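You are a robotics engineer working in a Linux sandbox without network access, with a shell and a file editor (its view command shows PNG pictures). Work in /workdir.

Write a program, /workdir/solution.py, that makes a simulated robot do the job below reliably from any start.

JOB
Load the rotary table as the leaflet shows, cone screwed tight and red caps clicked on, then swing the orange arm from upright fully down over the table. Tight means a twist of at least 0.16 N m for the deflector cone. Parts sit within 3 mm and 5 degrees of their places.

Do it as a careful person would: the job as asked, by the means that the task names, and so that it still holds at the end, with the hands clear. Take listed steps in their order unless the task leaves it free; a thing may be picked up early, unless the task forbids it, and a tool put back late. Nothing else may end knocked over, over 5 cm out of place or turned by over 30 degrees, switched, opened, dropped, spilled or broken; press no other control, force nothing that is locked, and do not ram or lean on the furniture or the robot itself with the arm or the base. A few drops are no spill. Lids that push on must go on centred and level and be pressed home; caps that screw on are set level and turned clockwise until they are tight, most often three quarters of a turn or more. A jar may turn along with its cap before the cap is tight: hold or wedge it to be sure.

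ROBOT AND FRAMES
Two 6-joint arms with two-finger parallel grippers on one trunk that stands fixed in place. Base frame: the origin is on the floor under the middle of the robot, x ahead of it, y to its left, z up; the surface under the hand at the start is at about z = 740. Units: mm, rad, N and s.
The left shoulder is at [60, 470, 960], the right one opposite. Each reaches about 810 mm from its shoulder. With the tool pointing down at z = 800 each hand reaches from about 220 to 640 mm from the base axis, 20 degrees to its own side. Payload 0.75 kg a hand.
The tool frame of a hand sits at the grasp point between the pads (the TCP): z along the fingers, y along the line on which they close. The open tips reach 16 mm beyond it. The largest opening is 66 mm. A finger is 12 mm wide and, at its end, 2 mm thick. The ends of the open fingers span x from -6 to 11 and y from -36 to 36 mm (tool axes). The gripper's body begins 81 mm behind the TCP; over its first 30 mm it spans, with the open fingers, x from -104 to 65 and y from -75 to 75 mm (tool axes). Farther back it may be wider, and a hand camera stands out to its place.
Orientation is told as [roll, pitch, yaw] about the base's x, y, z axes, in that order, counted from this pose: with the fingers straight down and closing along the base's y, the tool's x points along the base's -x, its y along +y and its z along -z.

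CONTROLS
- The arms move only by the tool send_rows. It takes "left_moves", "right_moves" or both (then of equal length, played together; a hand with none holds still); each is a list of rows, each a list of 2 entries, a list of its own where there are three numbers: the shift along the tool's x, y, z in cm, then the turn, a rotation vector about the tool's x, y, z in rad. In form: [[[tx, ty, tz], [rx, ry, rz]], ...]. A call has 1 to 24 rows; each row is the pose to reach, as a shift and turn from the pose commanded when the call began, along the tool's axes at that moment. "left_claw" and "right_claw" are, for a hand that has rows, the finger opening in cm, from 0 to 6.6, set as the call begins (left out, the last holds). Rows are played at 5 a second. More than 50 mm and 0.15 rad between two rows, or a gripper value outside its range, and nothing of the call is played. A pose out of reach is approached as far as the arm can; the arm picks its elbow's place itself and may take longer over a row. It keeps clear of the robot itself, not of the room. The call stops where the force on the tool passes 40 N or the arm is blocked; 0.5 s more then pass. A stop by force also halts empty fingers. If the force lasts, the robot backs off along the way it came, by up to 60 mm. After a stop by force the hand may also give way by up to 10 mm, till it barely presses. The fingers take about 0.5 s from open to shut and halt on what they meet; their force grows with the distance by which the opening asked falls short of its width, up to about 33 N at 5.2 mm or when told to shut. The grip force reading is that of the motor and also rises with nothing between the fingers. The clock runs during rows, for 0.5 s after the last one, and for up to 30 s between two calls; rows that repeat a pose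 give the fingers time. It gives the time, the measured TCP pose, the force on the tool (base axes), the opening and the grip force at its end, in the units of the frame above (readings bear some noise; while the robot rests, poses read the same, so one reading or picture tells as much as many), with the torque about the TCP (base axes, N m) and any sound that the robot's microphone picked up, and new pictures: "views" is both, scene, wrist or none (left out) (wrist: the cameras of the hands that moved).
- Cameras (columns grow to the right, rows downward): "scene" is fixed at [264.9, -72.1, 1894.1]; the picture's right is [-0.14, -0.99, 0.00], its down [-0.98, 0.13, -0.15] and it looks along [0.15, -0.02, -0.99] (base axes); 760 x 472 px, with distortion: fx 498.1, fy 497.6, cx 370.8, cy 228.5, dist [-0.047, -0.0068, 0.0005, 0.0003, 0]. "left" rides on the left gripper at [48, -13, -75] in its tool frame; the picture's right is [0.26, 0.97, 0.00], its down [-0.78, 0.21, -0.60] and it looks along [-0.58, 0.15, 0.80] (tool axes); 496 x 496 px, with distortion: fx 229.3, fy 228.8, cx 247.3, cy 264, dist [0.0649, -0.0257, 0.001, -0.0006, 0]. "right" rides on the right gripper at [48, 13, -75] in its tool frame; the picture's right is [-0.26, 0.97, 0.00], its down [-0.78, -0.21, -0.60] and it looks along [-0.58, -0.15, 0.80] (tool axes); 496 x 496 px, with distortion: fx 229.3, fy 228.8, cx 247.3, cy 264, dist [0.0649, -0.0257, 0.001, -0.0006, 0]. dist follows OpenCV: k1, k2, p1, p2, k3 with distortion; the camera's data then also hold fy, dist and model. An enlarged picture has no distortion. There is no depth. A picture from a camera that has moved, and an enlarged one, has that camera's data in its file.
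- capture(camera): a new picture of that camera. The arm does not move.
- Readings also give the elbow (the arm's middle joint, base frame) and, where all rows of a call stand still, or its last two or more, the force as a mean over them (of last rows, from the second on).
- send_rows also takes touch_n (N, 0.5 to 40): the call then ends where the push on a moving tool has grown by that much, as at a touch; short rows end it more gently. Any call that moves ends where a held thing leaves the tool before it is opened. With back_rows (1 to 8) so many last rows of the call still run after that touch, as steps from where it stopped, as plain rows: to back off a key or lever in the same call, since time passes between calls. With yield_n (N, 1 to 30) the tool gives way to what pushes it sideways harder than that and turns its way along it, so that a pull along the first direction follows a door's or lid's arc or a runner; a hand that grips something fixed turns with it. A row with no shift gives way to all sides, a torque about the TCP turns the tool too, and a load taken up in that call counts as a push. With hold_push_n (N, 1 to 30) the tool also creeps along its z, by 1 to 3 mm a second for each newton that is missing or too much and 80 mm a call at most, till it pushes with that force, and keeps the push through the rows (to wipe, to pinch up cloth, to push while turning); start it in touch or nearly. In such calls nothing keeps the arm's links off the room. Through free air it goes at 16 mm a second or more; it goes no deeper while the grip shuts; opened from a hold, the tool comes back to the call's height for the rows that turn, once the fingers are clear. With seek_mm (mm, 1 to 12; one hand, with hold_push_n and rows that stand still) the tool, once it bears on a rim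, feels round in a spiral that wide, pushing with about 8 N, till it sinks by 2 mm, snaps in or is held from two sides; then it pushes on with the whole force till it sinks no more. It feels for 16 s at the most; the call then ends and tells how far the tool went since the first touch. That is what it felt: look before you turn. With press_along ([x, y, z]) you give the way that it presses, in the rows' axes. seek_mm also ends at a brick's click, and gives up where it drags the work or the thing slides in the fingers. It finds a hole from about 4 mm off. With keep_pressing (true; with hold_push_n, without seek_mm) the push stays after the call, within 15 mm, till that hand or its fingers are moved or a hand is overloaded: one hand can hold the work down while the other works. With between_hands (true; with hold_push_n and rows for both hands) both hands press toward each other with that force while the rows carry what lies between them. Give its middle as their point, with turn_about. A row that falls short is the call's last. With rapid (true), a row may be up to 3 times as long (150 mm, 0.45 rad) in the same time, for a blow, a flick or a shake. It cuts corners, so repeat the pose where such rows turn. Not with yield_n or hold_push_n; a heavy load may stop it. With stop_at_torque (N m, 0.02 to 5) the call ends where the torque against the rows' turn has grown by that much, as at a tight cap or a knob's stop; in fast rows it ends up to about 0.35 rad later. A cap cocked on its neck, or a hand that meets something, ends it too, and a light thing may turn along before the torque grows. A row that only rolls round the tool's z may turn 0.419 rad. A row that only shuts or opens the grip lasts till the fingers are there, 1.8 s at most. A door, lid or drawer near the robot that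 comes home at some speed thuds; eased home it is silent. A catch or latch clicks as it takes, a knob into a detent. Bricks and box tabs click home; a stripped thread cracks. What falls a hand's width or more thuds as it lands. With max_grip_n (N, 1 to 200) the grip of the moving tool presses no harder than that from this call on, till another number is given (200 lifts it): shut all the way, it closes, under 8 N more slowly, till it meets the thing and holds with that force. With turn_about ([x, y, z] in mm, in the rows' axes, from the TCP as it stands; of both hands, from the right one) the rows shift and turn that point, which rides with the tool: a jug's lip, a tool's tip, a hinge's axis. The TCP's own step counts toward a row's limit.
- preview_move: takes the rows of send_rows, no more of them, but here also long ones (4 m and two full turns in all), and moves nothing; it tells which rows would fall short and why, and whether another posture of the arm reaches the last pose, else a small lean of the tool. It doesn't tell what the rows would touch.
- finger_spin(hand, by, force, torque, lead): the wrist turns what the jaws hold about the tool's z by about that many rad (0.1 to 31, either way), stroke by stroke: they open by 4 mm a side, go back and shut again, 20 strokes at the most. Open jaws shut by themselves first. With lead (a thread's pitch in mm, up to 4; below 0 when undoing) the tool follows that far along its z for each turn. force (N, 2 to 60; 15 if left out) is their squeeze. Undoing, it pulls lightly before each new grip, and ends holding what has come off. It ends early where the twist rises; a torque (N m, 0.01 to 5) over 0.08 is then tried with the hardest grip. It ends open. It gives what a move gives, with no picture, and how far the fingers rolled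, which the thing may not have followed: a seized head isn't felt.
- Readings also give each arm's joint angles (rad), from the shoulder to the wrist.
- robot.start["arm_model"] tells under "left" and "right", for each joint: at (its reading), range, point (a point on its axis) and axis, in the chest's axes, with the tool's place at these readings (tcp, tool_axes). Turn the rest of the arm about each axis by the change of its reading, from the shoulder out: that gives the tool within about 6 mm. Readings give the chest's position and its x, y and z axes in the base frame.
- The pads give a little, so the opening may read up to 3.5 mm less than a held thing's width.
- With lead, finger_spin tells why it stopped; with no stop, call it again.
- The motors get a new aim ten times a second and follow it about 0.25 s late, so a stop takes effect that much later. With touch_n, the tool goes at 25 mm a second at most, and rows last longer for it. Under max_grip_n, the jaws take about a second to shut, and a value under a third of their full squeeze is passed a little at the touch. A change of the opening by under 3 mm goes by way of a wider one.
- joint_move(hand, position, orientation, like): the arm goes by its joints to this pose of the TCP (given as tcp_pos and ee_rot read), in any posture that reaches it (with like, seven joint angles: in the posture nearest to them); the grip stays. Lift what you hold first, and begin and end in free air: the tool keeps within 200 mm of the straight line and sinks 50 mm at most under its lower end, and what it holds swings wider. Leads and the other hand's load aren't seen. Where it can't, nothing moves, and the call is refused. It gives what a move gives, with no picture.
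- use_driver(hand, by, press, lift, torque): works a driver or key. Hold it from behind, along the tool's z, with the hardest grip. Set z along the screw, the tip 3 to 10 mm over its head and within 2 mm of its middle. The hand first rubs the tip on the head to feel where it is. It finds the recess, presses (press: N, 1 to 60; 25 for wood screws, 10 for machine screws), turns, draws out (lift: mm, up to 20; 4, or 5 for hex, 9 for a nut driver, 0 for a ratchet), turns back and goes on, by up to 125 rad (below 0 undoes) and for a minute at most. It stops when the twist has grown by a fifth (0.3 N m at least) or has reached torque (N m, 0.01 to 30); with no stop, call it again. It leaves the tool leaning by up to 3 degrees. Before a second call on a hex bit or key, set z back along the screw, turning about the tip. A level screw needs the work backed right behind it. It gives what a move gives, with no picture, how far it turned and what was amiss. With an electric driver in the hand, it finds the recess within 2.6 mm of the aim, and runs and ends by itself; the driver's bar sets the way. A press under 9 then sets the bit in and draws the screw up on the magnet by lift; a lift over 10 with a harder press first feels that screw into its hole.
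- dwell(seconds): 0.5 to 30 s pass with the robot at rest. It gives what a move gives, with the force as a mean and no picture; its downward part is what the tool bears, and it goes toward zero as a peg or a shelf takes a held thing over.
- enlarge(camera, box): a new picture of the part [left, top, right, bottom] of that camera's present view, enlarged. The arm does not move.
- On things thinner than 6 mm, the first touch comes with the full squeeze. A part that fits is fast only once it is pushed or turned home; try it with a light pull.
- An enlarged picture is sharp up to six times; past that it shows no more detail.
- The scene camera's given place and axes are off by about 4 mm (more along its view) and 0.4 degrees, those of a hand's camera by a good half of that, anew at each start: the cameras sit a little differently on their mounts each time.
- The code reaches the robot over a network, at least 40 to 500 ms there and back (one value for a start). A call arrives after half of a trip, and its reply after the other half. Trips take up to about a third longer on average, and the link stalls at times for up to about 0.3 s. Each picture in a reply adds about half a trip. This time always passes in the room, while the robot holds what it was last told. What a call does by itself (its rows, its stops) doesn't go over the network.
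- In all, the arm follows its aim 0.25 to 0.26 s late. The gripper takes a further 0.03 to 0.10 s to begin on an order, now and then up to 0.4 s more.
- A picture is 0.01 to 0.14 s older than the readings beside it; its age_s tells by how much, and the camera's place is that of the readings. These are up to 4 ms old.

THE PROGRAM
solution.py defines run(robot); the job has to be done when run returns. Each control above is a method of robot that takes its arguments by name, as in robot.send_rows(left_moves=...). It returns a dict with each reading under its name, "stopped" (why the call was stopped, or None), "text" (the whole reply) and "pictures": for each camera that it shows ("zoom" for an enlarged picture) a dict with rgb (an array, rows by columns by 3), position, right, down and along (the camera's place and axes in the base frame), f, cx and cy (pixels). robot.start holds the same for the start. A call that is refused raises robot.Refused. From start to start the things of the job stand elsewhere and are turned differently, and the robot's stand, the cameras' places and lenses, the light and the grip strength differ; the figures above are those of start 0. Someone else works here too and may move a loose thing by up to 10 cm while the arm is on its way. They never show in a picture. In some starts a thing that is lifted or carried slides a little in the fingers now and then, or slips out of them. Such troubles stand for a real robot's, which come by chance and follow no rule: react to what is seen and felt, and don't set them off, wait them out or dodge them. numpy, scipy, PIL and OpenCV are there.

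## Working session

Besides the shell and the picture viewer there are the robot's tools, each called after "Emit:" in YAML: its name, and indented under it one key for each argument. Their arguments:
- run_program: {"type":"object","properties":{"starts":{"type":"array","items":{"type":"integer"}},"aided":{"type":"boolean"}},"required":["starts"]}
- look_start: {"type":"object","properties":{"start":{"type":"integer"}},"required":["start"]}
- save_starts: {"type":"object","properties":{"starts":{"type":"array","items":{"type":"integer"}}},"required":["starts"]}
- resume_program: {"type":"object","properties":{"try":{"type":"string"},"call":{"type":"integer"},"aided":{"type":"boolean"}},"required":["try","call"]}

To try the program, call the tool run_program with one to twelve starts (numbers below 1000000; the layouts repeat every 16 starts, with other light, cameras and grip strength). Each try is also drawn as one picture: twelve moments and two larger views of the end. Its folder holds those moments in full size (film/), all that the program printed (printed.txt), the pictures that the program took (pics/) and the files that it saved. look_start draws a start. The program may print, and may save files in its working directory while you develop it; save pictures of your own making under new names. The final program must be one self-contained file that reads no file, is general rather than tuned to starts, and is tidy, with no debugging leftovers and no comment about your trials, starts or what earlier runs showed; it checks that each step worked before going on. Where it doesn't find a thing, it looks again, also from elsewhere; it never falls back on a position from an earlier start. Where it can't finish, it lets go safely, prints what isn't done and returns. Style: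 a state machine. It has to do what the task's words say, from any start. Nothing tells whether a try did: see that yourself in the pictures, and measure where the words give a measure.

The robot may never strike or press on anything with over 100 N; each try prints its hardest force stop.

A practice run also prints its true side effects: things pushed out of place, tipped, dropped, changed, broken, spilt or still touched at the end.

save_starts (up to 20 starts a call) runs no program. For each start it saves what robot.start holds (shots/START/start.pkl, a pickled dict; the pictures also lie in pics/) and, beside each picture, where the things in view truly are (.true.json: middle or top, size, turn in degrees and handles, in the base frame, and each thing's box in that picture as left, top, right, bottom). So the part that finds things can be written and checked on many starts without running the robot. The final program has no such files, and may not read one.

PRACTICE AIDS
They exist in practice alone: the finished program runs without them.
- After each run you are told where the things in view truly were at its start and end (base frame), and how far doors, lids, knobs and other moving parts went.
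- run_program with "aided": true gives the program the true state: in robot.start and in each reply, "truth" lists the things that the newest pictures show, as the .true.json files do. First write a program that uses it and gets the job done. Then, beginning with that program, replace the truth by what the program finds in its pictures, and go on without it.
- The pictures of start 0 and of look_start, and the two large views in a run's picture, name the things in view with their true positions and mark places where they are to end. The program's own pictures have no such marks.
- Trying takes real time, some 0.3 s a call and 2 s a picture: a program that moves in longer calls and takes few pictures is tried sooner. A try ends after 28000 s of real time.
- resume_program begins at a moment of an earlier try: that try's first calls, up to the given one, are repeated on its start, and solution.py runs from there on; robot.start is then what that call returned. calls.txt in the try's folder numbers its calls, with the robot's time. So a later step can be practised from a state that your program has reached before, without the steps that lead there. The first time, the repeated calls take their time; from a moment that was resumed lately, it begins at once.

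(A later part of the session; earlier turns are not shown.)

```bash
cd /workdir; cat src/30_things.py src/35_parts.py src/40_room.py src/45_world.py src/47_finding.py
```

```text
# ---------------------------------------------------------------- the things that stay where they are

BENCH_Z = 740.0


def box_cloud(x, y, z, step=7.0):
    """Points on the sides and top of a box."""
    ticks = [np.linspace(a, b, int(np.ceil((b - a) / step)) + 1) for a, b in (x, y, z)]
    grid = np.stack(np.meshgrid(*ticks), -1).reshape(-1, 3)
    return grid[np.isin(grid[:, 0], x) | np.isin(grid[:, 1], y) | (grid[:, 2] == z[1])]


def drum_cloud(radius, low, high, step=4.0):
    count = max(8, int(2 * np.pi * radius / step))
    wall = [circle(radius, z, count) for z in np.linspace(low, high, int(np.ceil((high - low) / 8)) + 1)]
    lid = [circle(r, high, max(1, int(2 * np.pi * r / 12))) for r in np.arange(0, radius - 4, 12.0)]
    return np.vstack(wall + lid)


def frame(corners, step):
    return Edges.join([line(a, b, step) for a, b in zip(corners, np.roll(corners, 1, 0))])


def rectangle(x, y, z, step):
    return frame([(x, y, z), (-x, y, z), (-x, -y, z), (x, -y, z)], step)


# The rotary table's frame sits on top of the disc, in the middle, with x towards the orange arm's post.
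DISC_Z = BENCH_Z + 48.0
DISC_RADIUS = 110.0
SOCKETS = circle(78.0, 0.0, 6, np.pi / 6)
RING_COLOUR = ["blue", "yellow"] * 3
RING_RADII = {"blue": (26.1, 29.15), "yellow": (16.5, 20.1)}
SOCKET_TOP = 18.0
HUB_TOP = 12.0
STUD_TOP = 22.0
HINGE = np.array([140.0, 0.0, 120.0])
RINGS = Edges.join([rim(radius, 0.0, 3.0, sense=sense, layer=colour).moved(pose(None, place))
                    for place, colour in zip(SOCKETS, RING_COLOUR)
                    for radius, sense in zip(RING_RADII[colour], (1, -1))])
BOLTS = circle(156.0, -38.0, 4, np.pi / 4)
TABLE_KNOBS = ([drum(12.0, 0.0, SOCKET_TOP).moved(pose(None, place)) for place in SOCKETS] + [drum(14.0, 0.0, HUB_TOP)]
               + [drum(7.0, 0.0, 6.0).moved(pose(None, place)) for place in BOLTS])
TABLE_BULK = [Hull(np.vstack([circle(DISC_RADIUS, z, 32) for z in (-38, -1.5)])),
              box((121, 162), (-23, 23), (-40, 138)), box((128, 152), (-12, 12), (138, 317))]
TABLE_CLOUD = np.vstack([rectangle(120, 120, -38, 3.0).points, drum_cloud(DISC_RADIUS, -22, 0, 5.0),
                         rectangle(115, 115, -38, 6.0).points, box_cloud((118, 172), (-40, 40), (-36, -36), 4.0),
                         box_cloud((121, 162), (-23, 23), (-38, 140)), box_cloud((132, 148), (-30, 30), (112, 128)),
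                         drum_cloud(14, 6, HUB_TOP), drum_cloud(4, 16, STUD_TOP)]
                        + [drum_cloud(12, 10, SOCKET_TOP) + place for place in SOCKETS]
                        + [drum_cloud(7, 6, 6) + place for place in BOLTS])
# The orange arm, upright, with its handle, nozzle and hose.
LEVER_CLOUD = np.vstack([box_cloud((128, 152), (-12, 12), (120, 277)), drum_cloud(11, 277, 317) + [140, 0, 0],
                         box_cloud((96, 128), (-8, 8), (252, 268)), box_cloud((152, 182), (-4, 4), (160, 268), 10.0)])


class Fixture:
    """A tray, rack or stand. half is half its length and width, floor the height at which parts lie on it."""

    def __init__(self, name, edges, cloud, half, floor, knobs=(), bulk=()):
        self.name, self.edges, self.cloud, self.half, self.floor = name, edges, cloud, half, floor
        self.knobs, self.bulk = knobs, bulk

    def outline(self, eye):
        return self.edges


def tray(name, x, y):
    edges = Edges.join([rectangle(x - inset, y - inset, 10, 5.0) for inset in (0, 2.5)])
    return Fixture(name, edges, np.vstack([rectangle(x - k, y - k, 11, 2.5).points for k in (0, 3)]), (x, y), 4.0)


def rack():
    places = [pose(None, [x, y, 0]) for x in (-26, 26) for y in (-52, 0, 52)]
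    edges = Edges.join([rectangle(54, 80, 8, 5.0)] + [rim(9, 26, 5.0).moved(t) for t in places])
    cloud = np.vstack([rectangle(54, 80, 8, 3.0).points] + [apply(t, drum_cloud(9, 16, 26)) for t in places])
    return Fixture("rack", edges, cloud, (54, 80), 8.0, [drum(9, 8, 26).moved(t) for t in places])


def leaflet():
    corners = np.array([(0, 210, 1), (140, 210, 270), (140, -210, 270), (0, -210, 1)], float)
    cloud = np.vstack([line(a, a * [1, -1, 1], 8.0).points for a in np.linspace(corners[0], corners[1], 26)])
    return Fixture("leaflet", frame(corners, 6.0), cloud, (0, 0), 0.0,
                   bulk=[Hull(np.vstack([corners, [(200, 210, 0), (200, -210, 0)]]))])


FIXTURES = [tray("steel tray", 65, 105), tray("blue tray", 85, 130), rack(), leaflet()]
# ---------------------------------------------------------------- the loose parts
# A part's frame sits in the middle of its foot, with z up its axis.


class Turned:
    """A part that is round about its axis, made of convex pieces given as (radius, height) corners."""

    phases = (0.0,)

    def __init__(self, name, pieces, rims, colour="steel", tilts=(0,), pinches=()):
        """tilts are the angles of the axis at which it can rest, pinches the heights at which to hold it."""
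        self.name, self.pieces, self.rims, self.colour = name, pieces, rims, colour
        self.tilts, self.pinches = np.radians(tilts), pinches
        self.look = {"steel": {}, "dark": {"sense": 1}, "red": {"layer": "red", "sense": -1}}[colour]
        self.solids = [Hull(np.vstack([circle(r, z, 24) for r, z in piece])) for piece in pieces]
        self.profile = np.vstack(pieces)
        self.radius, self.height = self.profile.max(0)
        self.middle = np.array([0, 0, self.height / 2])
        self.hull = Hull(np.vstack([circle(r * 1.03, z) for r, z in self.profile]))
        self.cloud = np.vstack([circle(r, z, max(8, int(r * 1.5))) for piece in pieces
                                for a, b in zip(piece, piece[1:])
                                for r, z in np.linspace(a, b, int(abs(b[1] - a[1]) / 5) + 2)])

    def radius_at(self, height):
        return np.interp(height, self.profile[:, 1], self.profile[:, 0])

    def resting(self, tilt, heading, spot):
        """Its pose when it rests on a spot, with its middle above that."""
        axes = about_z(heading) @ about_y(tilt)
        lowest = (self.profile @ [-np.sin(tilt), np.cos(tilt)]).min()
        return pose(axes, spot - (axes @ self.middle) * [1, 1, 0] - lowest * UP)

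    def postures(self, tilt):
        """The headings worth telling apart at a tilt."""
        if abs(np.sin(tilt)) < 0.1:
            return self.phases
        return np.linspace(0, 2 * np.pi, int(self.height * 0.4) + 12, endpoint=False)

    def outline(self, eye, step=1.0):
        """The edges seen from the eye: the rims, and the sides where they turn away."""
        edges = [rim(r, z, step, weight=weight) for r, z, weight in self.rims]
        bearing, distance = np.arctan2(eye[1], eye[0]), max(np.hypot(eye[0], eye[1]), 1e-6)
        for piece in self.pieces:
            for (r0, z0), (r1, z1) in zip(piece, piece[1:]):
                cosine = (r0 + (eye[2] - z0) * (r1 - r0) / max(z1 - z0, 1e-6)) / distance
                if z1 - z0 > 3 and abs(cosine) < 1:
                    for angle in bearing + np.arccos(cosine) * np.array([-1, 1]):
                        out = np.array([np.cos(angle), np.sin(angle), 0])
                        edges.append(line(r0 * out + z0 * UP, r1 * out + z1 * UP, step, out, **self.look))
        edges = Edges.join(edges)
        return edges.only(~np.any([solid.hides(eye, edges.points, -0.25) for solid in self.solids], axis=0))


class Gear(Turned):
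    """A spur gear of module 2."""

    BORE, THICKNESS = 6.3, 16.0

    def __init__(self, name, teeth):
        tip = teeth + 2.0
        super().__init__(name, [[(tip, 0), (tip, self.THICKNESS)]], [], tilts=(0, 90), pinches=(9, 12))
        self.phases = np.arange(4) * np.pi / 2 / teeth
        flank = np.array([(teeth - 2.5, 1.72), (teeth - 0.8, 1.7), (teeth + 0.6, 1.33), (tip, 0.68)])
        corners = np.vstack([flank * [1, -1], flank[::-1]])
        tooth = np.c_[np.sqrt(corners[:, 0] ** 2 - corners[:, 1] ** 2), corners[:, 1], np.zeros(8)]
        turns = [pose(about_z(2 * np.pi * k / teeth)) for k in range(teeth)]
        face = Edges.join([line(a, b, 2.0, weight=0.6) for a, b in zip(tooth, tooth[1:])])
        ridge = Edges.join([line(p, p + self.THICKNESS * UP, 4.0, weight=0.5) for p in tooth[3:5]]
                           + [line(a, b, 2.0, weight=0.5) for a, b in zip(tooth[2:5], tooth[3:6])])
        self.face = Edges.join([face.moved(t) for t in turns]).moved(pose(None, self.THICKNESS * UP))
        self.ridges = Edges.join([ridge.moved(t) for t in turns])

    def outline(self, eye, step=1.0):
        if eye[2] < self.THICKNESS / 2:
            flip = pose(DOWN * [-1, -1, 1], self.THICKNESS * UP)
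            return self.outline(apply(flip, eye) + 1e-6 * UP, step).moved(flip)
        flat = (eye - self.ridges.points) * [1, 1, 0]
        facing = (unit(flat) * unit(self.ridges.points * [1, 1, 0])).sum(1) > 0.3
        facing &= np.linalg.norm(flat, axis=1) > 0.15 * eye[2]
        return Edges.join([self.face, self.ridges.only(facing), rim(self.BORE + 1, self.THICKNESS, step),
                           rim(self.BORE, self.THICKNESS - 1, step)])


ARBOR = Turned("arbor", [[(4.1, 0), (4.95, 0.8), (4.95, 17)], [(11, 17), (11, 25)], [(6, 25), (6, 55.8), (4.8, 57)]],
               [(4.95, 0.8, 1), (11, 17, 1), (11, 25, 1), (6, 25, 0.5), (6, 55.8, 1), (4.8, 57, 1)],
               "steel", (0, 99.2), (39, 48))
CAP = Turned("cap", [[(10.5, 0), (10.5, 18.2), (8.7, 20)]],
             [(6.5, 0, 1), (10.5, 0, 1), (10.5, 15.1, 0.5), (10.5, 18.2, 1), (8.7, 20, 1)], "red", (0, 90, 180), (10, 14))
CONE = Turned("cone", [[(18, 0), (18, 16)], [(17, 16.3), (1.8, 34)]], [(18, 0, 1), (17, 16.3, 1), (1.8, 34, 1)],
              "dark", (0, 90, 131.6), (9, 12))
SMALL_GEAR, LARGE_GEAR = Gear("small gear", 14), Gear("large gear", 24)
NEEDED = {CONE: 1, ARBOR: 6, SMALL_GEAR: 3, LARGE_GEAR: 3, CAP: 6}
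# ---------------------------------------------------------------- the hand's body


def finger_hull(*sections):
    return Hull([(x, y, z) for z, xs, ys in sections for x in xs for y in ys])


# One finger, with y counted outward from where its pad is.
FINGER = [finger_hull((16.8, (-3, 8.5), (0, 2.5)), (-40, (-24, 26), (3, 28))),
          finger_hull((-40, (-27, 29), (3, 29)), (-78, (-27, 29), (4, 32)))]
BODY = [box((-32, 24), (-76, 76), (-106, -76)),
        box((-35, 35), (-36, 36), (-235, -100)),
        Hull([(x, y, z) for y in (-23, 23) for x, z in
              ((-104, -92), (-64, -78), (-20, -106), (-20, -140), (-62, -140), (-98, -122))])]
BODY_MARGIN = 3.0  # the hand's body keeps this much more distance than its fingers
FOREARM_RADIUS = 42.0
PLATFORM = box((-250, 180), (-602, 602), (780, 835))


def nominal_mount(side):
    """The pose of a hand's camera in its tool frame."""
    s = 1 if side == "left" else -1
    axes = np.array([[0.2557 * s, 0.9668, 0], [-0.776, 0.205 * s, -0.5965], [-0.5765, 0.1526 * s, 0.8027]])
    return pose(rot(rotvec(axes.T)), [47.7, -12.7 * s, -74.6])


HAND = {side: BODY + [box((-12, 12), (-12, 12), (-24, 1)).moved(nominal_mount(side))] for side in SHOULDER}
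HAND_CORNERS = {side: np.vstack([hull.corners for hull in hulls]) for side, hulls in HAND.items()}


def finger_hulls(opening):
    """Both fingers' hulls in the tool frame."""
    sides = [pose(np.diag([1.0, s, 1.0]), [0, s * opening / 2, 0]) for s in (1, -1)]
    return [hull.moved(t) for t in sides for hull in FINGER]


class Obstacles:
    """Points on the things that a hand must keep clear of; the bench and the platform count too."""

    def __init__(self, clouds):
        self.points = np.vstack([np.zeros((0, 3))] + clouds)
        self.tree = cKDTree(self.points)

    def near(self, centre, radius):
        offsets = self.points - centre
        return self.points[np.einsum("ij,ij->i", offsets, offsets) < radius ** 2]

    def clearance(self, side, tool, opening, load=None, floor=BENCH_Z):
        """The hand's distance from the nearest obstacle, up to 40 mm. The fingertips may go
        down to the floor; load is the hull of a carried thing, in the tool frame."""
        corners = apply(tool, HAND_CORNERS[side])
        tips = FINGER[0].corners + [0, opening / 2, 0]
        lowest = apply(tool, np.vstack([tips, tips * [1, -1, 1]]))[:, 2].min() - floor
        room = min(40.0, corners[:, 2].min() - floor - BODY_MARGIN, PLATFORM.distance(corners).min() - BODY_MARGIN,
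                   3 + 5 * lowest)
        points = apply(inverse(tool), self.near(apply(tool, [0, 0, -90]), 180)) if room > -5 else []
        if len(points):
            front, back = points[points[:, 2] > -100], points[points[:, 2] < -30]
            folded = np.c_[front[:, 0], np.abs(front[:, 1]) - opening / 2, front[:, 2]]
            room = min([room] + [hull.distance(folded).min(initial=40) for hull in FINGER]
                       + [hull.distance(back).min(initial=43) - BODY_MARGIN for hull in HAND[side]]
                       + ([load.distance(front).min(initial=40)] if load else []))
        return room

    def arm_clearance(self, side, q):
        _, joints, _ = chain(side, q)
        spine = np.linspace(joints[2], joints[3], 12)
        return min(self.tree.query(spine, distance_upper_bound=120)[0].min(), 120) - FOREARM_RADIUS
# ---------------------------------------------------------------- what is where


class Part:
    """A part with its pose in the world; slot is its place on the rotary table once it is there."""

    def __init__(self, shape, placed, score=0.0):
        self.shape, self.placed, self.score = shape, placed, score
        self.slot = None

    @property
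    def middle(self):
        return apply(self.placed, self.shape.middle)

    @property
    def cloud(self):
        return apply(self.placed, self.shape.cloud)

    @property
    def hull(self):
        return self.shape.hull.moved(self.placed)

    @property
    def tilt(self):
        return np.arccos(np.clip(self.placed[2, 2], -1, 1))


class World:
    """The rotary table, the fixtures round it and the parts."""

    def __init__(self, table):
        self.table = table
        self.fixtures = []
        self.parts = []
        self.refuted = []  # what seemed a part from afar and was none from close by
        self.clouds = {"table": apply(table, TABLE_CLOUD), "lever": apply(table, LEVER_CLOUD)}
        self.knobs = [hull.moved(table) for hull in TABLE_KNOBS]
        self.bulk = [hull.moved(table) for hull in TABLE_BULK]

    def add_fixture(self, fixture, placed):
        self.fixtures.append((fixture, placed))
        self.clouds[fixture.name] = apply(placed, fixture.cloud)
        self.knobs += [hull.moved(placed) for hull in fixture.knobs]
        self.bulk += [hull.moved(placed) for hull in fixture.bulk]

    def obstacles(self, *without):
        return Obstacles([cloud for name, cloud in self.clouds.items() if name not in without]
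                         + [part.cloud for part in self.parts if part not in without])

    def floor(self, point):
        """The height of the surface at a point."""
        local = apply(inverse(self.table), point)[:2]
        if np.linalg.norm(local) < DISC_RADIUS:
            return DISC_Z
        if np.abs(local).max() < 120:
            return BENCH_Z + 10
        for fixture, placed in self.fixtures:
            if (np.abs(apply(inverse(placed), point)[:2]) < fixture.half).all():
                return BENCH_Z + fixture.floor
        return BENCH_Z

    def loose(self, shape=None):
        return [part for part in self.parts if part.slot is None and shape in (None, part.shape)]

    def missing(self):
        """The shapes of which fewer are known than the job needs."""
        return [shape for shape, count in NEEDED.items() if sum(part.shape is shape for part in self.parts) < count]
# ---------------------------------------------------------------- finding things in pictures

LEAST_SCORE = 0.24


def seek_rings(view, centre, span, turns, scales):
    """Rough pose of the rotary table, from its painted rings, within span of the given centre."""
    ticks = np.arange(-span - 116, span + 116.1, 2.0)
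    x, y = np.meshgrid(ticks + centre[0], ticks + centre[1])
    stencils = np.zeros((len(turns), 2, 117, 117), np.float32)
    for stencil, turn in zip(stencils, turns):
        for k, place in enumerate(SOCKETS @ about_z(turn).T):
            middle = np.round((place[:2] / 2 + 58) * 16).astype(int)
            cv2.circle(stencil[k % 2], middle.tolist(), int(4 * sum(RING_RADII[RING_COLOUR[k]])), 1, 2, shift=4)
    best, found = -np.inf, None
    for scale in scales:
        z = view.eye[2, 3] + (centre[2] - view.eye[2, 3]) * scale
        points = apply(inverse(view.eye), np.stack([x, y, np.full_like(x, z)], -1))
        pixels = view.pixels(points)
        seen = view.inside(pixels) & (points[..., 2] > 10)
        paints = [np.clip(sample(view.layer(colour), pixels) - 8, 0, 12) * seen for colour in RING_COLOUR[:2]]
        lines = [cv2.GaussianBlur(p, (0, 0), 1) - cv2.GaussianBlur(p, (0, 0), 4) for p in paints]
        for stencil, turn in zip(stencils, turns):
            score = sum(cv2.matchTemplate(lines[k].astype(np.float32), stencil[k], cv2.TM_CCORR) for k in (0, 1))
            _, top, _, spot = cv2.minMaxLoc(score)
            if top > best:
                best = top
                found = pose(about_z(turn), [centre[0] - span + 2 * spot[0], centre[1] - span + 2 * spot[1], z])
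    return found


def cells(centre, half, span):
    """Middles of squares, span to either side, that cover a rectangle."""
    counts = np.ceil(np.asarray(half) / span - 1e-6).astype(int)
    return [centre + [x * span, y * span, 0] for x, y in product(*(range(1 - n, n, 2) for n in counts))]


def find_fixture(view, fixture, table):
    """The pose of a fixture on the bench round the rotary table, or None."""
    tries = [found for spot in cells(table[:3, 3] + [70, 0, BENCH_Z - DISC_Z], (280, 490), 70.0)
             for turn in np.radians(np.arange(-16, 16.1, 2))
             for found in slide(view, fixture.outline, pose(about_z(turn), spot), 75.0, 2.0)]
    fits = [view.eye @ fit_edges(view, fixture.outline, inverse(view.eye) @ placed, [8, 8, 1, 0.003, 0.003, 0.04],
                                 (5, 4, 3, 2, 2)).placed for _, placed in sorted(tries, key=lambda t: -t[0])[:12]]
    score, placed = max(((support(view, fixture.outline, placed, 2.0), placed) for placed in fits), key=lambda t: t[0])
    note("fixture", fixture.name, score, placed[:3, 3] - table[:3, 3], np.degrees(rotvec(placed[:3, :3])[2]))
    return placed if score > 0.3 else None


def has_colour(view, shape, placed, hulls=()):
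    """Whether a part at that pose would be in plain view, and the picture has its colour there."""
    to_eye = inverse(view.eye)
    points = apply(to_eye @ placed, shape.middle + 0.8 * (shape.cloud - shape.middle))
    seen = view.inside(view.pixels(points)) & (points[:, 2] > 10)
    for hull in hulls:
        seen &= ~hull.hides(np.zeros(3), points)
    if seen.mean() < 0.3:
        return False
    pixels = view.pixels(points[seen])[None]
    red, blue = (np.median(sample(view.layer(name), pixels)) for name in ("red", "blue"))
    if shape.colour == "red" or red > 12 or blue > 12:
        return shape.colour == "red" and red > 20
    middle = apply(to_eye @ placed, shape.middle)
    around = view.pixels(middle + circle(max(shape.radius, shape.height / 2) * 1.6, 0, 24))[None]
    light = np.percentile(sample(view.rgb, around).max(-1), 65)
    own = sample(view.rgb, pixels).max(-1)
    return np.median(own) < 0.7 * light if shape.colour == "dark" else np.percentile(own, 80) > 0.55 * light


def refine(view, shape, placed, sigma, hulls=(), slack=2.0):
    """Fits a part to the picture, from up to slack mm off. sigma tells how far it may be from placed:
    sideways, in height, in tilt about a level axis across it, and in any other way."""
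    scale = view.focal[0] / np.linalg.norm(apply(placed, shape.middle) - view.eye[:3, 3])
    centred = pose(about_z(np.arctan2(placed[1, 2], placed[0, 2])), apply(placed, shape.middle))
    inner = inverse(centred) @ placed
    upright = abs(placed[2, 2]) > 0.99
    side, height, tilt = sigma
    turns = [tilt, tilt, 0.2] if upright else [tilt, max(tilt, 0.1), 0.2]
    step = max(0.8, 1.2 / scale)
    fit = fit_edges(view, lambda eye: shape.outline(apply(inverse(inner), eye), step).moved(inner),
                    inverse(view.eye) @ centred, [side, side, height] + turns,
                    np.maximum(scale * slack * np.array([1, 0.75, 0.5, 0.3, 0.2, 0.15]), 1.5), hulls)
    placed = view.eye @ fit.placed @ inner
    return Part(shape, placed, support(view, shape.outline, placed, 0.5, hulls))


def covers(view, hull, part):
    """The share of a part that lies in line with a hull, as seen from the camera."""
    eye = view.eye[:3, 3]
    return hull.hides(eye, eye + 3 * (part.cloud - eye)).mean()


def overlap(view, a, b):
    """Whether two finds cannot both be true."""
    return (covers(view, a.hull, b) > 0.6 or covers(view, b.hull, a) > 0.6
            or (a.hull.distance(b.cloud) < -2).mean() > 0.25)


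def shapes_worth_trying(view, shapes, spot, span):
    """The shapes whose colour, and some edges, show near a spot."""
    region = box(*([c - span - 12, c + span + 12] for c in spot[:2]), (spot[2], spot[2] + 30)).corners
    points = apply(inverse(view.eye), region)
    pixels = np.clip(view.pixels(points), 0, view.size).astype(int)
    window = np.s_[pixels[:, 1].min():pixels[:, 1].max(), pixels[:, 0].min():pixels[:, 0].max()]
    light = view.rgb[window].max(-1, initial=0)
    least = 60 * (view.focal[0] / points[:, 2].mean()) ** 2
    if points[:, 2].min() < 10 or light.size < 4 * least:
        return []
    shown = {"red": (view.layer("red")[window] > 20).sum() > least,
             "dark": (light < 0.6 * np.median(view.rgb[::8, ::8].max(-1))).sum() > 4 * least,
             "steel": (np.linalg.norm(view.slants(1)[window], axis=-1) > 0.5).sum() > 0.25 * least}
    return [shape for shape in shapes if shown[shape.colour]]


def search(view, world, shapes, centre, half, fallen=True):
    """All that looks like one of the shapes within a rectangle of the surface that centre lies on."""
    distance = np.linalg.norm(centre - view.eye[:3, 3])
    span, eye = min(0.05 * distance, 55.0, max(half)), view.eye[:3, 3]
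    step = max(1.2, 1.5 * distance / view.focal[0])
    hulls = view.fingers + [hull.moved(inverse(view.eye)) for hull in world.bulk]
    found = []
    for spot in cells(centre, half, span):
        for shape in shapes_worth_trying(view, shapes, spot, span):
            for tilt in shape.tilts[:None if fallen else 1]:
                tries = [hit for heading in shape.postures(tilt) for hit in
                         slide(view, lambda e: shape.outline(e, step), shape.resting(tilt, heading, spot), span + 2, 1.0, count=5)]
                taken = []
                for score, placed in sorted(tries, key=lambda t: -t[0])[:30]:
                    middle = apply(placed, shape.middle)
                    rise = world.floor(middle) - spot[2]
                    if score < 0.55 * LEAST_SCORE or abs(rise) > 12 or len(taken) > 5:
                        continue
                    placed = shifted(placed, (eye - middle) * rise / (eye - middle)[2])
                    if any(gap(placed, other)[0] < 6 for other in taken) or not has_colour(view, shape, placed, hulls):
                        continue
                    taken.append(placed)
                    part = refine(view, shape, placed, (4, 1.0, 0.01), hulls, 2.0 if tilt == 0 else 3.0)
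                    if part.score > LEAST_SCORE and max(covers(view, knob, part) for knob in world.knobs) < 0.55:
                        part.view = view
                        found.append(part)
    return found


def adopt(world, finds):
    """Takes the best finds into the world, as many of each shape as are still missing."""
    for part in sorted(finds, key=lambda part: -part.score + 0.04 * (part.tilt > 0.5)):
        refuted = any(other.shape is part.shape and np.linalg.norm(other.middle - part.middle) < 8 for other in world.refuted)
        if part.shape in world.missing() and not refuted and not any(overlap(part.view, part, other) for other in world.parts):
            world.parts.append(part)
```

```bash
cd /workdir; cat src/50_arm.py src/55_route.py src/60_grasps.py src/70_setup.py
```

```text
# ---------------------------------------------------------------- the arms

JOINT_STIFFNESS = np.array([43.0, 265.0, 227.0, 10.0, 37.0, 10.4])  # N m per rad
SAG_PER_TORQUE = np.array([0.0, 2.45, 1.9, 10.0, 3.0, 0.0]) * 1e-3
DEAD_BAND = np.array([2.5, 4.0, 7.0, 3.0, 4.0, 4.3]) * 1e-3
DEAD_BAND_PER_TORQUE = np.array([0.0, 1.25, 0.0, 0.0, 0.0, 0.0]) * 1e-3
FULL_OPENING = 66.0

# Calibration: joint offsets, shift of the shoulder, shift and turn of the camera on its mount.
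CALIBRATION_SIGMA = np.r_[[0.02] * 3, [0.06] * 3, 10.0, 10.0, 2.0, [2.0] * 3, [0.004] * 3]


class Trouble(Exception):
    """A step did not go as it should."""


class Link:
    """The robot, with its newest readings kept."""

    def __init__(self, robot):
        self.robot = robot
        self.readings = dict(robot.start)

    def call(self, control, **arguments):
        try:
            reply = getattr(self.robot, control)(**arguments)
        except self.robot.Refused as refusal:
            raise Trouble(f"{control} was refused: {refusal}") from None
        if "time" in reply:
            self.readings = reply
        return reply

    def picture(self, camera, window=None):
        if window is None:
            return View(self.call("capture", camera=camera)["pictures"][camera])
        return View(self.call("enlarge", camera=camera, box=[int(v) for v in window])["pictures"]["zoom"])


def gravity_torque(side, q):
    tool, points, axes = chain(side, q)
    bodies = [(1, 0.8, points[1] + 0.68 * (points[2] - points[1])),
              (2, 0.75, points[2] + 0.52 * (points[3] - points[2])),
              (4, 0.1, points[4] + 45 * tool[:3, 2]), (5, 0.85, apply(tool, [-12, 0, -95]))]
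    torque = np.zeros(6)
    for last, mass, centre in bodies:
        arm = centre - points
        torque += 9.81e-3 * mass * (arm[:, 0] * axes[:, 1] - arm[:, 1] * axes[:, 0]) * (np.arange(6) <= last)
    return torque


class Arm:
    """One arm. Poses are true poses in the world; q are motor angles."""

    def __init__(self, link, side):
        self.link, self.side = link, side
        self.lens = View(link.readings["pictures"][side])
        self.calibration = np.zeros(15)
        self.sightings = []
        self.command = None
        self.heading = np.zeros(6)  # the side of its dead band that each joint last moved to
        self.opening = FULL_OPENING

    # What is read

    def read(self, name):
        return self.link.readings[f"{self.side}_{name}"]

    def read_pose(self):
        return pose(Rotation.from_euler("xyz", self.read("ee_rot")).as_matrix() @ DOWN, self.read("tcp_pos"))

    @property
    def q(self):
        coarse = np.delete(self.read("joint angles"), 2) * JOINT_SIGN[self.side]
        fine = solve_joints(self.side, self.read_pose(), coarse)
        return fine if fine is not None and np.abs(fine - coarse).max() < 0.02 else coarse

    @property
    def width(self):
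        return self.read("gripper_width")

    # Calibration

    def tool(self, q=None, calibration=None):
        c = self.calibration if calibration is None else calibration
        return shifted(forward(self.side, (self.q if q is None else q) + c[:6]), c[6:9])

    def mount(self, calibration=None):
        c = self.calibration if calibration is None else calibration
        return pose(rot(c[12:]), c[9:12]) @ nominal_mount(self.side)

    def joints(self, tool, near=None):
        """Motor angles that put the tool at a pose, or None."""
        q = solve_joints(self.side, shifted(tool, -self.calibration[6:9]), near)
        if q is None or joint_room(q - self.calibration[:6]) < 0.05 or q[2] < 0.4:
            return None
        return q - self.calibration[:6]

    def learn(self, q, table, fit):
        """Takes in one sighting of the rotary table and fits the calibration anew."""
        noise = fit.spread + np.diag([0.3, 0.3, 0.3, 0.0012, 0.0012, 0.001]) ** 2
        self.sightings.append((q, inverse(table), fit.placed, np.linalg.cholesky(np.linalg.inv(noise)).T))
        self.sightings = self.sightings[:8] + self.sightings[8:][-8:]

        def misfit(x):
            c = x * CALIBRATION_SIGMA
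            mount, errors = self.mount(c), [x]
            for angles, to_table, placed, weight in self.sightings:
                error = to_table @ self.tool(angles, c) @ mount @ placed
                errors.append(weight @ np.r_[error[:3, 3], rotvec(error[:3, :3])])
            return np.concatenate(errors)

        x = least_squares(misfit, self.calibration / CALIBRATION_SIGMA, loss="soft_l1", f_scale=2.5,
                          max_nfev=12, xtol=1e-3).x
        self.calibration = x * CALIBRATION_SIGMA

    # Looking

    def look(self, points=None, zoom=4.0):
        """A picture from the hand, enlarged round the given world points; its eye is the true one."""
        window = None
        eye = self.tool() @ self.mount()
        if points is not None:
            pixels = np.clip(self.lens.pixels(apply(inverse(eye), points)), 0, self.lens.size)
            low, high = pixels.min(0), pixels.max(0)
            half = max((high - low).max(), self.lens.size[0] / zoom) / 2
            if half < 0.4 * self.lens.size[0]:
                middle = np.clip((low + high) / 2, half, self.lens.size - half)
                window = np.r_[middle - half, middle + half]
        view = self.link.picture(self.side, window)
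        read = solve_joints(self.side, view.eye @ inverse(nominal_mount(self.side)), self.q)
        view.q = self.q if read is None or np.abs(read - self.q).max() > 0.03 else (read + self.q) / 2
        view.tool = self.tool(view.q)
        view.eye = view.tool @ self.mount()
        view.fingers = [hull.moved(inverse(self.mount())) for hull in finger_hulls(self.width)]
        return view

    # Moving

    def jump(self, q):
        """Goes to a posture by the robot's own joint move, which also sets the command anew."""
        target = forward(self.side, q)
        reply = self.link.call("joint_move", hand=self.side, position=target[:3, 3].tolist(),
                               orientation=Rotation.from_matrix(target[:3, :3] @ DOWN).as_euler("xyz").tolist(),
                               like=np.insert(q * JOINT_SIGN[self.side], 2, 0.0).tolist())
        self.command = self.read_pose() if reply["stopped"] else target
        self.heading = np.zeros(6)
        if reply["stopped"]:
            raise Trouble(reply["stopped"])

    def send(self, commands, opening=None, **options):
        """Plays commanded poses as rows. Returns why it was stopped, or None."""
        rows = []
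        for target in commands:
            last = rows[-1] if rows else self.command
            distance, angle = gap(last, target)
            parts = int(max(distance / 48, angle / 0.145)) + 1
            rows += [blend(last, target, (k + 1) / parts) for k in range(parts)]
        if opening is not None:
            self.opening = float(np.clip(opening, 0, FULL_OPENING))
            options[f"{self.side}_claw"] = self.opening / 10
        for first in range(0, len(rows), 24):
            chunk = rows[first:first + 24]
            steps = [inverse(self.command) @ target for target in chunk]
            options[f"{self.side}_moves"] = [[(s[:3, 3] / 10).tolist(), rotvec(s[:3, :3]).tolist()] for s in steps]
            reply = self.link.call("send_rows", **options)
            if reply["stopped"]:
                self.command, self.heading = self.read_pose(), np.zeros(6)
                return reply["stopped"]
            self.command = pose(rot(rotvec(chunk[-1][:3, :3])), chunk[-1][:3, 3])
        return None

    def lead(self, q, heading):
        """How far the command must lie from q for the joints to come to rest there."""
        torque = gravity_torque(self.side, q)
        return heading * (DEAD_BAND + DEAD_BAND_PER_TORQUE * np.abs(torque)) - SAG_PER_TORQUE * torque

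    def follow(self, path, speed=200.0, opening=None, trim=False, push=None, rest=0, **options):
        """Goes through motor postures, making up for sag and friction.

        With trim, what the readings show beyond that is made up for too. push is a force in N and
        the world point where it acts; it is built up at the last posture.
        """
        start = self.q
        nodes = np.array([start] + list(path))
        tools = [forward(self.side, q) for q in nodes]
        lengths = [max(d, 330 * a, 150 * np.abs(dq).max(), 1e-3)
                   for (d, a), dq in zip(map(gap, tools, tools[1:]), np.diff(nodes, axis=0))]
        marks = np.r_[0, np.cumsum(lengths)]
        count = int(np.ceil(marks[-1] / (0.2 * speed)))
        shares = np.r_[0.4, [1.0] * (count - 1), 0.5, 0.2] if count > 2 else np.ones(count)
        spots = np.cumsum(shares) / shares.sum() * marks[-1]
        postures = np.stack([np.interp(spots, marks, nodes[:, j]) for j in range(6)], 1)
        commanded = solve_joints(self.side, self.command, start)
        extra = np.zeros(6)
        if trim and commanded is not None:
            extra = np.clip(commanded - start - self.lead(start, self.heading), -0.012, 0.012)
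        commands, before = [], start
        for q in postures:
            self.heading = np.clip(self.heading + (q - before) / 0.0008, -1, 1)
            extra = extra * np.exp(-np.abs(q - before) / 0.08)
            aim, before = q + self.lead(q, self.heading) + extra, q
            commands.append(aim)
        if push is not None:
            force, point = push
            local = apply(tools[-1] @ inverse(self.tool(before)), point)
            bend = jacobian(self.side, before, local)[:3].T @ force / 1000 / JOINT_STIFFNESS
            count = int(np.ceil(np.linalg.norm(force) / 5))
            commands += [aim + bend * (k + 1) / count for k in range(count)]
        commands += commands[-1:] * rest
        return self.send([forward(self.side, q) for q in commands], opening, **options)

    def line_to(self, target, start=None, near=None, step=12.0):
        """Motor postures along a straight line to a pose, or None."""
        start = self.tool() if start is None else start
        near = self.q if near is None else near
        distance, angle = gap(start, target)
        count = int(max(distance / step, angle / 0.1)) + 1
        path = []
        for k in range(count):
            q = self.joints(blend(start, target, (k + 1) / count), near)
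            if q is None or np.abs(q - near).max() > 0.9:
                return None
            path.append(q)
            near = q
        return path

    def move(self, target, speed=80.0, **options):
        path = self.line_to(target)
        if path is None:
            raise Trouble("a pose is out of reach")
        stopped = self.follow(path, speed, **options)
        if stopped:
            raise Trouble(stopped)

    def settle(self, target, point, tolerance=0.7, tries=5):
        """Creeps up on a pose until the given point of the tool is where it should be."""
        for _ in range(tries):
            error = apply(self.tool(), point) - apply(target, point)
            if np.hypot(error[0], error[1]) < tolerance and abs(error[2]) < 2.5 * tolerance:
                break
            self.move(target, 40.0, trim=True, rest=1)
        return apply(self.tool(), point) - apply(target, point)

    def set_jaws(self, opening, rows=2, **options):
        return self.send([self.command] * rows, opening, **options)
# ---------------------------------------------------------------- routes through free air

PARK = {side: solve_joints(side, pose(hand_axes(-1.5 * s), [30, 230 * s, 1100]))
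        for side, s in (("left", 1), ("right", -1))}


def route_is_clear(arm, obstacles, nodes, opening, load, margin):
    """Whether the way through these postures is free; near its ends it may be as tight as they are."""
    def room(q):
        return min(obstacles.clearance(arm.side, arm.tool(q), opening, load),
                   obstacles.arm_clearance(arm.side, q + arm.calibration[:6]))

    ends = [(arm.tool(q), room(q)) for q in (nodes[0], nodes[-1])]
    for a, b in zip(nodes, nodes[1:]):
        sweep = np.abs(b - a) @ [650, 650, 450, 200, 250, 110] + 1e-6
        share = 0.0
        while share < 1:
            q = a + share * (b - a)
            tool, here = arm.tool(q), room(q)
            needed = min([margin] + [tight - 2 + 0.15 * gap(tool, end)[0] for end, tight in ends])
            if here < needed:
                return False
            share += max(2 * (here - needed), 16.0) / sweep
    return True


def raised(arm, q, rise, pull):
    """The posture with the hand higher by rise and nearer to the shoulder by at least pull."""
    tool = arm.tool(q)
    inward = unit((SHOULDER[arm.side] - tool[:3, 3]) * [1, 1, 0])
    for more in (0, 15, 40, 80):
        found = arm.joints(shifted(tool, rise * UP + (pull + more) * inward), q)
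        if found is not None:
            return found
    return None


def plan_route(arm, obstacles, goal, opening, load=None, start=None, margin=14.0):
    """Postures that lead to the goal, as low and short as is safe, or None."""
    start = arm.q if start is None else start
    heights = [arm.tool(q)[2, 3] for q in (start, goal)]
    for level, pull in ((0, 0), (860, 0), (900, 0), (900, 80), (950, 0), (950, 80), (950, 170), (1040, 100),
                        (1040, 220), (1150, 150)):
        lifts = [max(level - z, 0) for z in heights]
        nodes = [start, raised(arm, start, lifts[0], 0), raised(arm, start, lifts[0], pull),
                 raised(arm, goal, lifts[1], pull), raised(arm, goal, lifts[1], 0), goal]
        if any(q is None for q in nodes):
            continue
        nodes = nodes[:1] + [b for a, b in zip(nodes, nodes[1:]) if np.abs(b - a).max() > 1e-4]
        if route_is_clear(arm, obstacles, nodes, opening, load, margin):
            return [a + share * (b - a) for a, b in zip(nodes, nodes[1:]) for share in (0.25, 0.5, 0.75, 1.0)] or [goal]
    return None
# ---------------------------------------------------------------- choosing grasps

PINCH = np.array([2.5, 0.0, 12.0])  # the spot between the fingertips that holds a part, in the tool frame


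class Grip:
    """A way to hold a part: pinched at a height on its axis, the tool leaning against that axis."""

    def __init__(self, shape, height, lean, pinch=PINCH):
        self.shape, self.height, self.lean = shape, height, lean
        axes = hand_axes(0.0, lean).T
        self.held = pose(axes, pinch - height * axes[:, 2])
        self.width = 2 * shape.radius_at(height)
        self.opening = min(self.width + 14, FULL_OPENING)


def tool_for(placed, held, spin):
    """The tool pose that has a held part at a place, spun about the part's axis."""
    return placed @ pose(about_z(spin)) @ inverse(held)
# ---------------------------------------------------------------- getting to know the workplace


class Bench:
    """The scene camera's view of the bench, set right by the rotary table."""

    def __init__(self, link):
        self.link = link
        self.lens = None
        self.eye = None
        self.table = None

    def look(self, points, zoom=6.0):
        """An enlarged picture round the given world points."""
        pixels = np.clip(self.lens.pixels(apply(inverse(self.eye), points)), 0, self.lens.size)
        low, high = pixels.min(0), pixels.max(0)
        half = max(((high - low) / self.lens.size).max(), 1 / zoom) * self.lens.size / 2
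        middle = np.clip((low + high) / 2, half, self.lens.size - half)
        view = self.link.picture("scene", np.r_[middle - half, middle + half])
        view.eye = self.eye
        return view

    def find_table(self):
        self.lens = self.link.picture("scene")
        self.eye = self.lens.eye
        rough = seek_rings(self.lens, self.eye, [480, -150, DISC_Z], 400, np.radians(np.arange(-24, 25, 4)), [1.0])
        view = self.look(apply(rough, circle(125)))
        fit = fit_edges(view, lambda eye: RINGS, inverse(self.eye) @ rough, [20, 20, 12, 0.007, 0.007, 0.1],
                        (14, 9, 6, 4, 3, 2, 2))
        if fit.share < 0.35:
            raise Trouble("the rotary table was not found")
        seen = self.eye @ fit.placed
        ray = seen[:3, 3] - self.eye[:3, 3]
        centre = seen[:3, 3] + ray * (DISC_Z - seen[2, 3]) / ray[2]
        self.table = pose(about_z(np.arctan2(seen[1, 0], seen[0, 0])), centre)
        self.eye = self.table @ inverse(fit.placed)


def sight_table(arm, table, hulls, rough=False, view=None):
    """Looks at the rings from the hand and improves the arm's calibration. True if that worked."""
    view = view or arm.look(apply(table, circle(150 if rough else 125)))
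    placed = inverse(view.eye) @ table
    scale = max(view.focal[0] / np.linalg.norm(placed[:3, 3]), 0.8)
    if rough:
        heading = np.arctan2(table[1, 0], table[0, 0])
        placed = inverse(view.eye) @ seek_rings(view, view.eye, table[:3, 3], 70, heading + np.radians([-8, -4, 0, 4, 8]),
                                                np.arange(0.76, 1.3, 0.06))
        placed = fit_edges(view, lambda eye: RINGS, placed, [20, 20, 20, 0.1, 0.1, 0.1],
                           scale * np.array([10, 8, 6, 4])).placed
    hulls = view.fingers + [hull.moved(placed) for hull in hulls]
    fit = fit_edges(view, lambda eye: RINGS, placed, [10, 10, 10, 0.05, 0.05, 0.05],
                    (4 * scale, 2.5 * scale, 3, 2, 2), hulls)
    good = fit.share > 0.45 and fit.count > 110
    note("sight", arm.side, view, fit, table, good)
    if good:
        arm.learn(view.q, table, fit)
    return good


def viewpoints(arm, table, obstacles, margin):
    """Postures from which the hand's camera sees the rings well."""
    found = []
    centre = table[:3, 3]
    outward = np.arctan2(*(centre - SHOULDER[arm.side])[1::-1])
    for turn, lean, roll, (distance, slant) in product(
            np.radians([0, -30, 30, -60, 60, -95, 95, -130, 130]), (0.0, 0.3, 0.6), (0.0, -0.35, 0.35),
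            ((200, 0.15), (215, 0.45), (250, 0.75), (330, 0.95))):
        axes = hand_axes(outward + turn, lean) @ rot([roll, 0, 0])
        eye = centre - distance * (about_z(outward + turn) @ [np.sin(slant), 0, -np.cos(slant)])
        tool = pose(axes, eye - axes @ arm.mount()[:3, 3])
        q = arm.joints(tool)
        if q is None or q[4] < 0.3 or joint_room(q) < 0.2:
            continue
        points = apply(inverse(tool @ arm.mount()), apply(table, SOCKETS))
        fingers = [hull.moved(inverse(arm.mount())) for hull in finger_hulls(FULL_OPENING)]
        seen = arm.lens.inside(arm.lens.pixels(points), 20)
        seen &= ~np.any([hull.hides(np.zeros(3), points, 2) for hull in fingers], axis=0)
        if seen.sum() >= 5 and obstacles.clearance(arm.side, tool, FULL_OPENING) >= margin:
            found.append(q)
    return found


def calibrate(arm, table, obstacles, count):
    """Shows the rings to the hand's camera from the postures that tell the most."""
    def slopes(q):
        placed = inverse(arm.tool(q) @ arm.mount()) @ table
        columns = []
        for step in np.diag(CALIBRATION_SIGMA) * 0.01:
            c = arm.calibration + step
            error = inverse(table) @ arm.tool(q, c) @ arm.mount(c) @ placed
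            columns.append(np.r_[error[:3, 3] / 0.4, rotvec(error[:3, :3]) / 0.002] * 100)
        return np.array(columns).T

    choices = [(q, slopes(q)) for q in viewpoints(arm, table, obstacles, 39.0)]
    known = np.eye(len(CALIBRATION_SIGMA))
    for _ in range(count + 5):
        if len(arm.sightings) >= count or not choices:
            break
        rough = len(arm.sightings) < 3
        margin = 38.0 if len(arm.sightings) < 2 else 20.0

        def worth(choice):
            q, slope = choice
            gain = np.linalg.slogdet(known + slope.T @ slope)[1]
            return gain - 0.5 * np.abs(q - arm.q).max() + (0 if arm.sightings else 0.2 * arm.tool(q)[2, 3])

        choices.sort(key=worth)
        path = None
        while choices and path is None:
            q, slope = choices.pop()
            path = plan_route(arm, obstacles, q, FULL_OPENING, margin=margin)
        if path is None or arm.follow(path, 240.0, FULL_OPENING, rest=2):
            continue
        if sight_table(arm, table, SOCKET_HULLS + [HUB_HULL], rough):
            known = known + slope.T @ slope
    if len(arm.sightings) < 4:
        raise Trouble(f"the {arm.side} hand could not take its bearings")
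```

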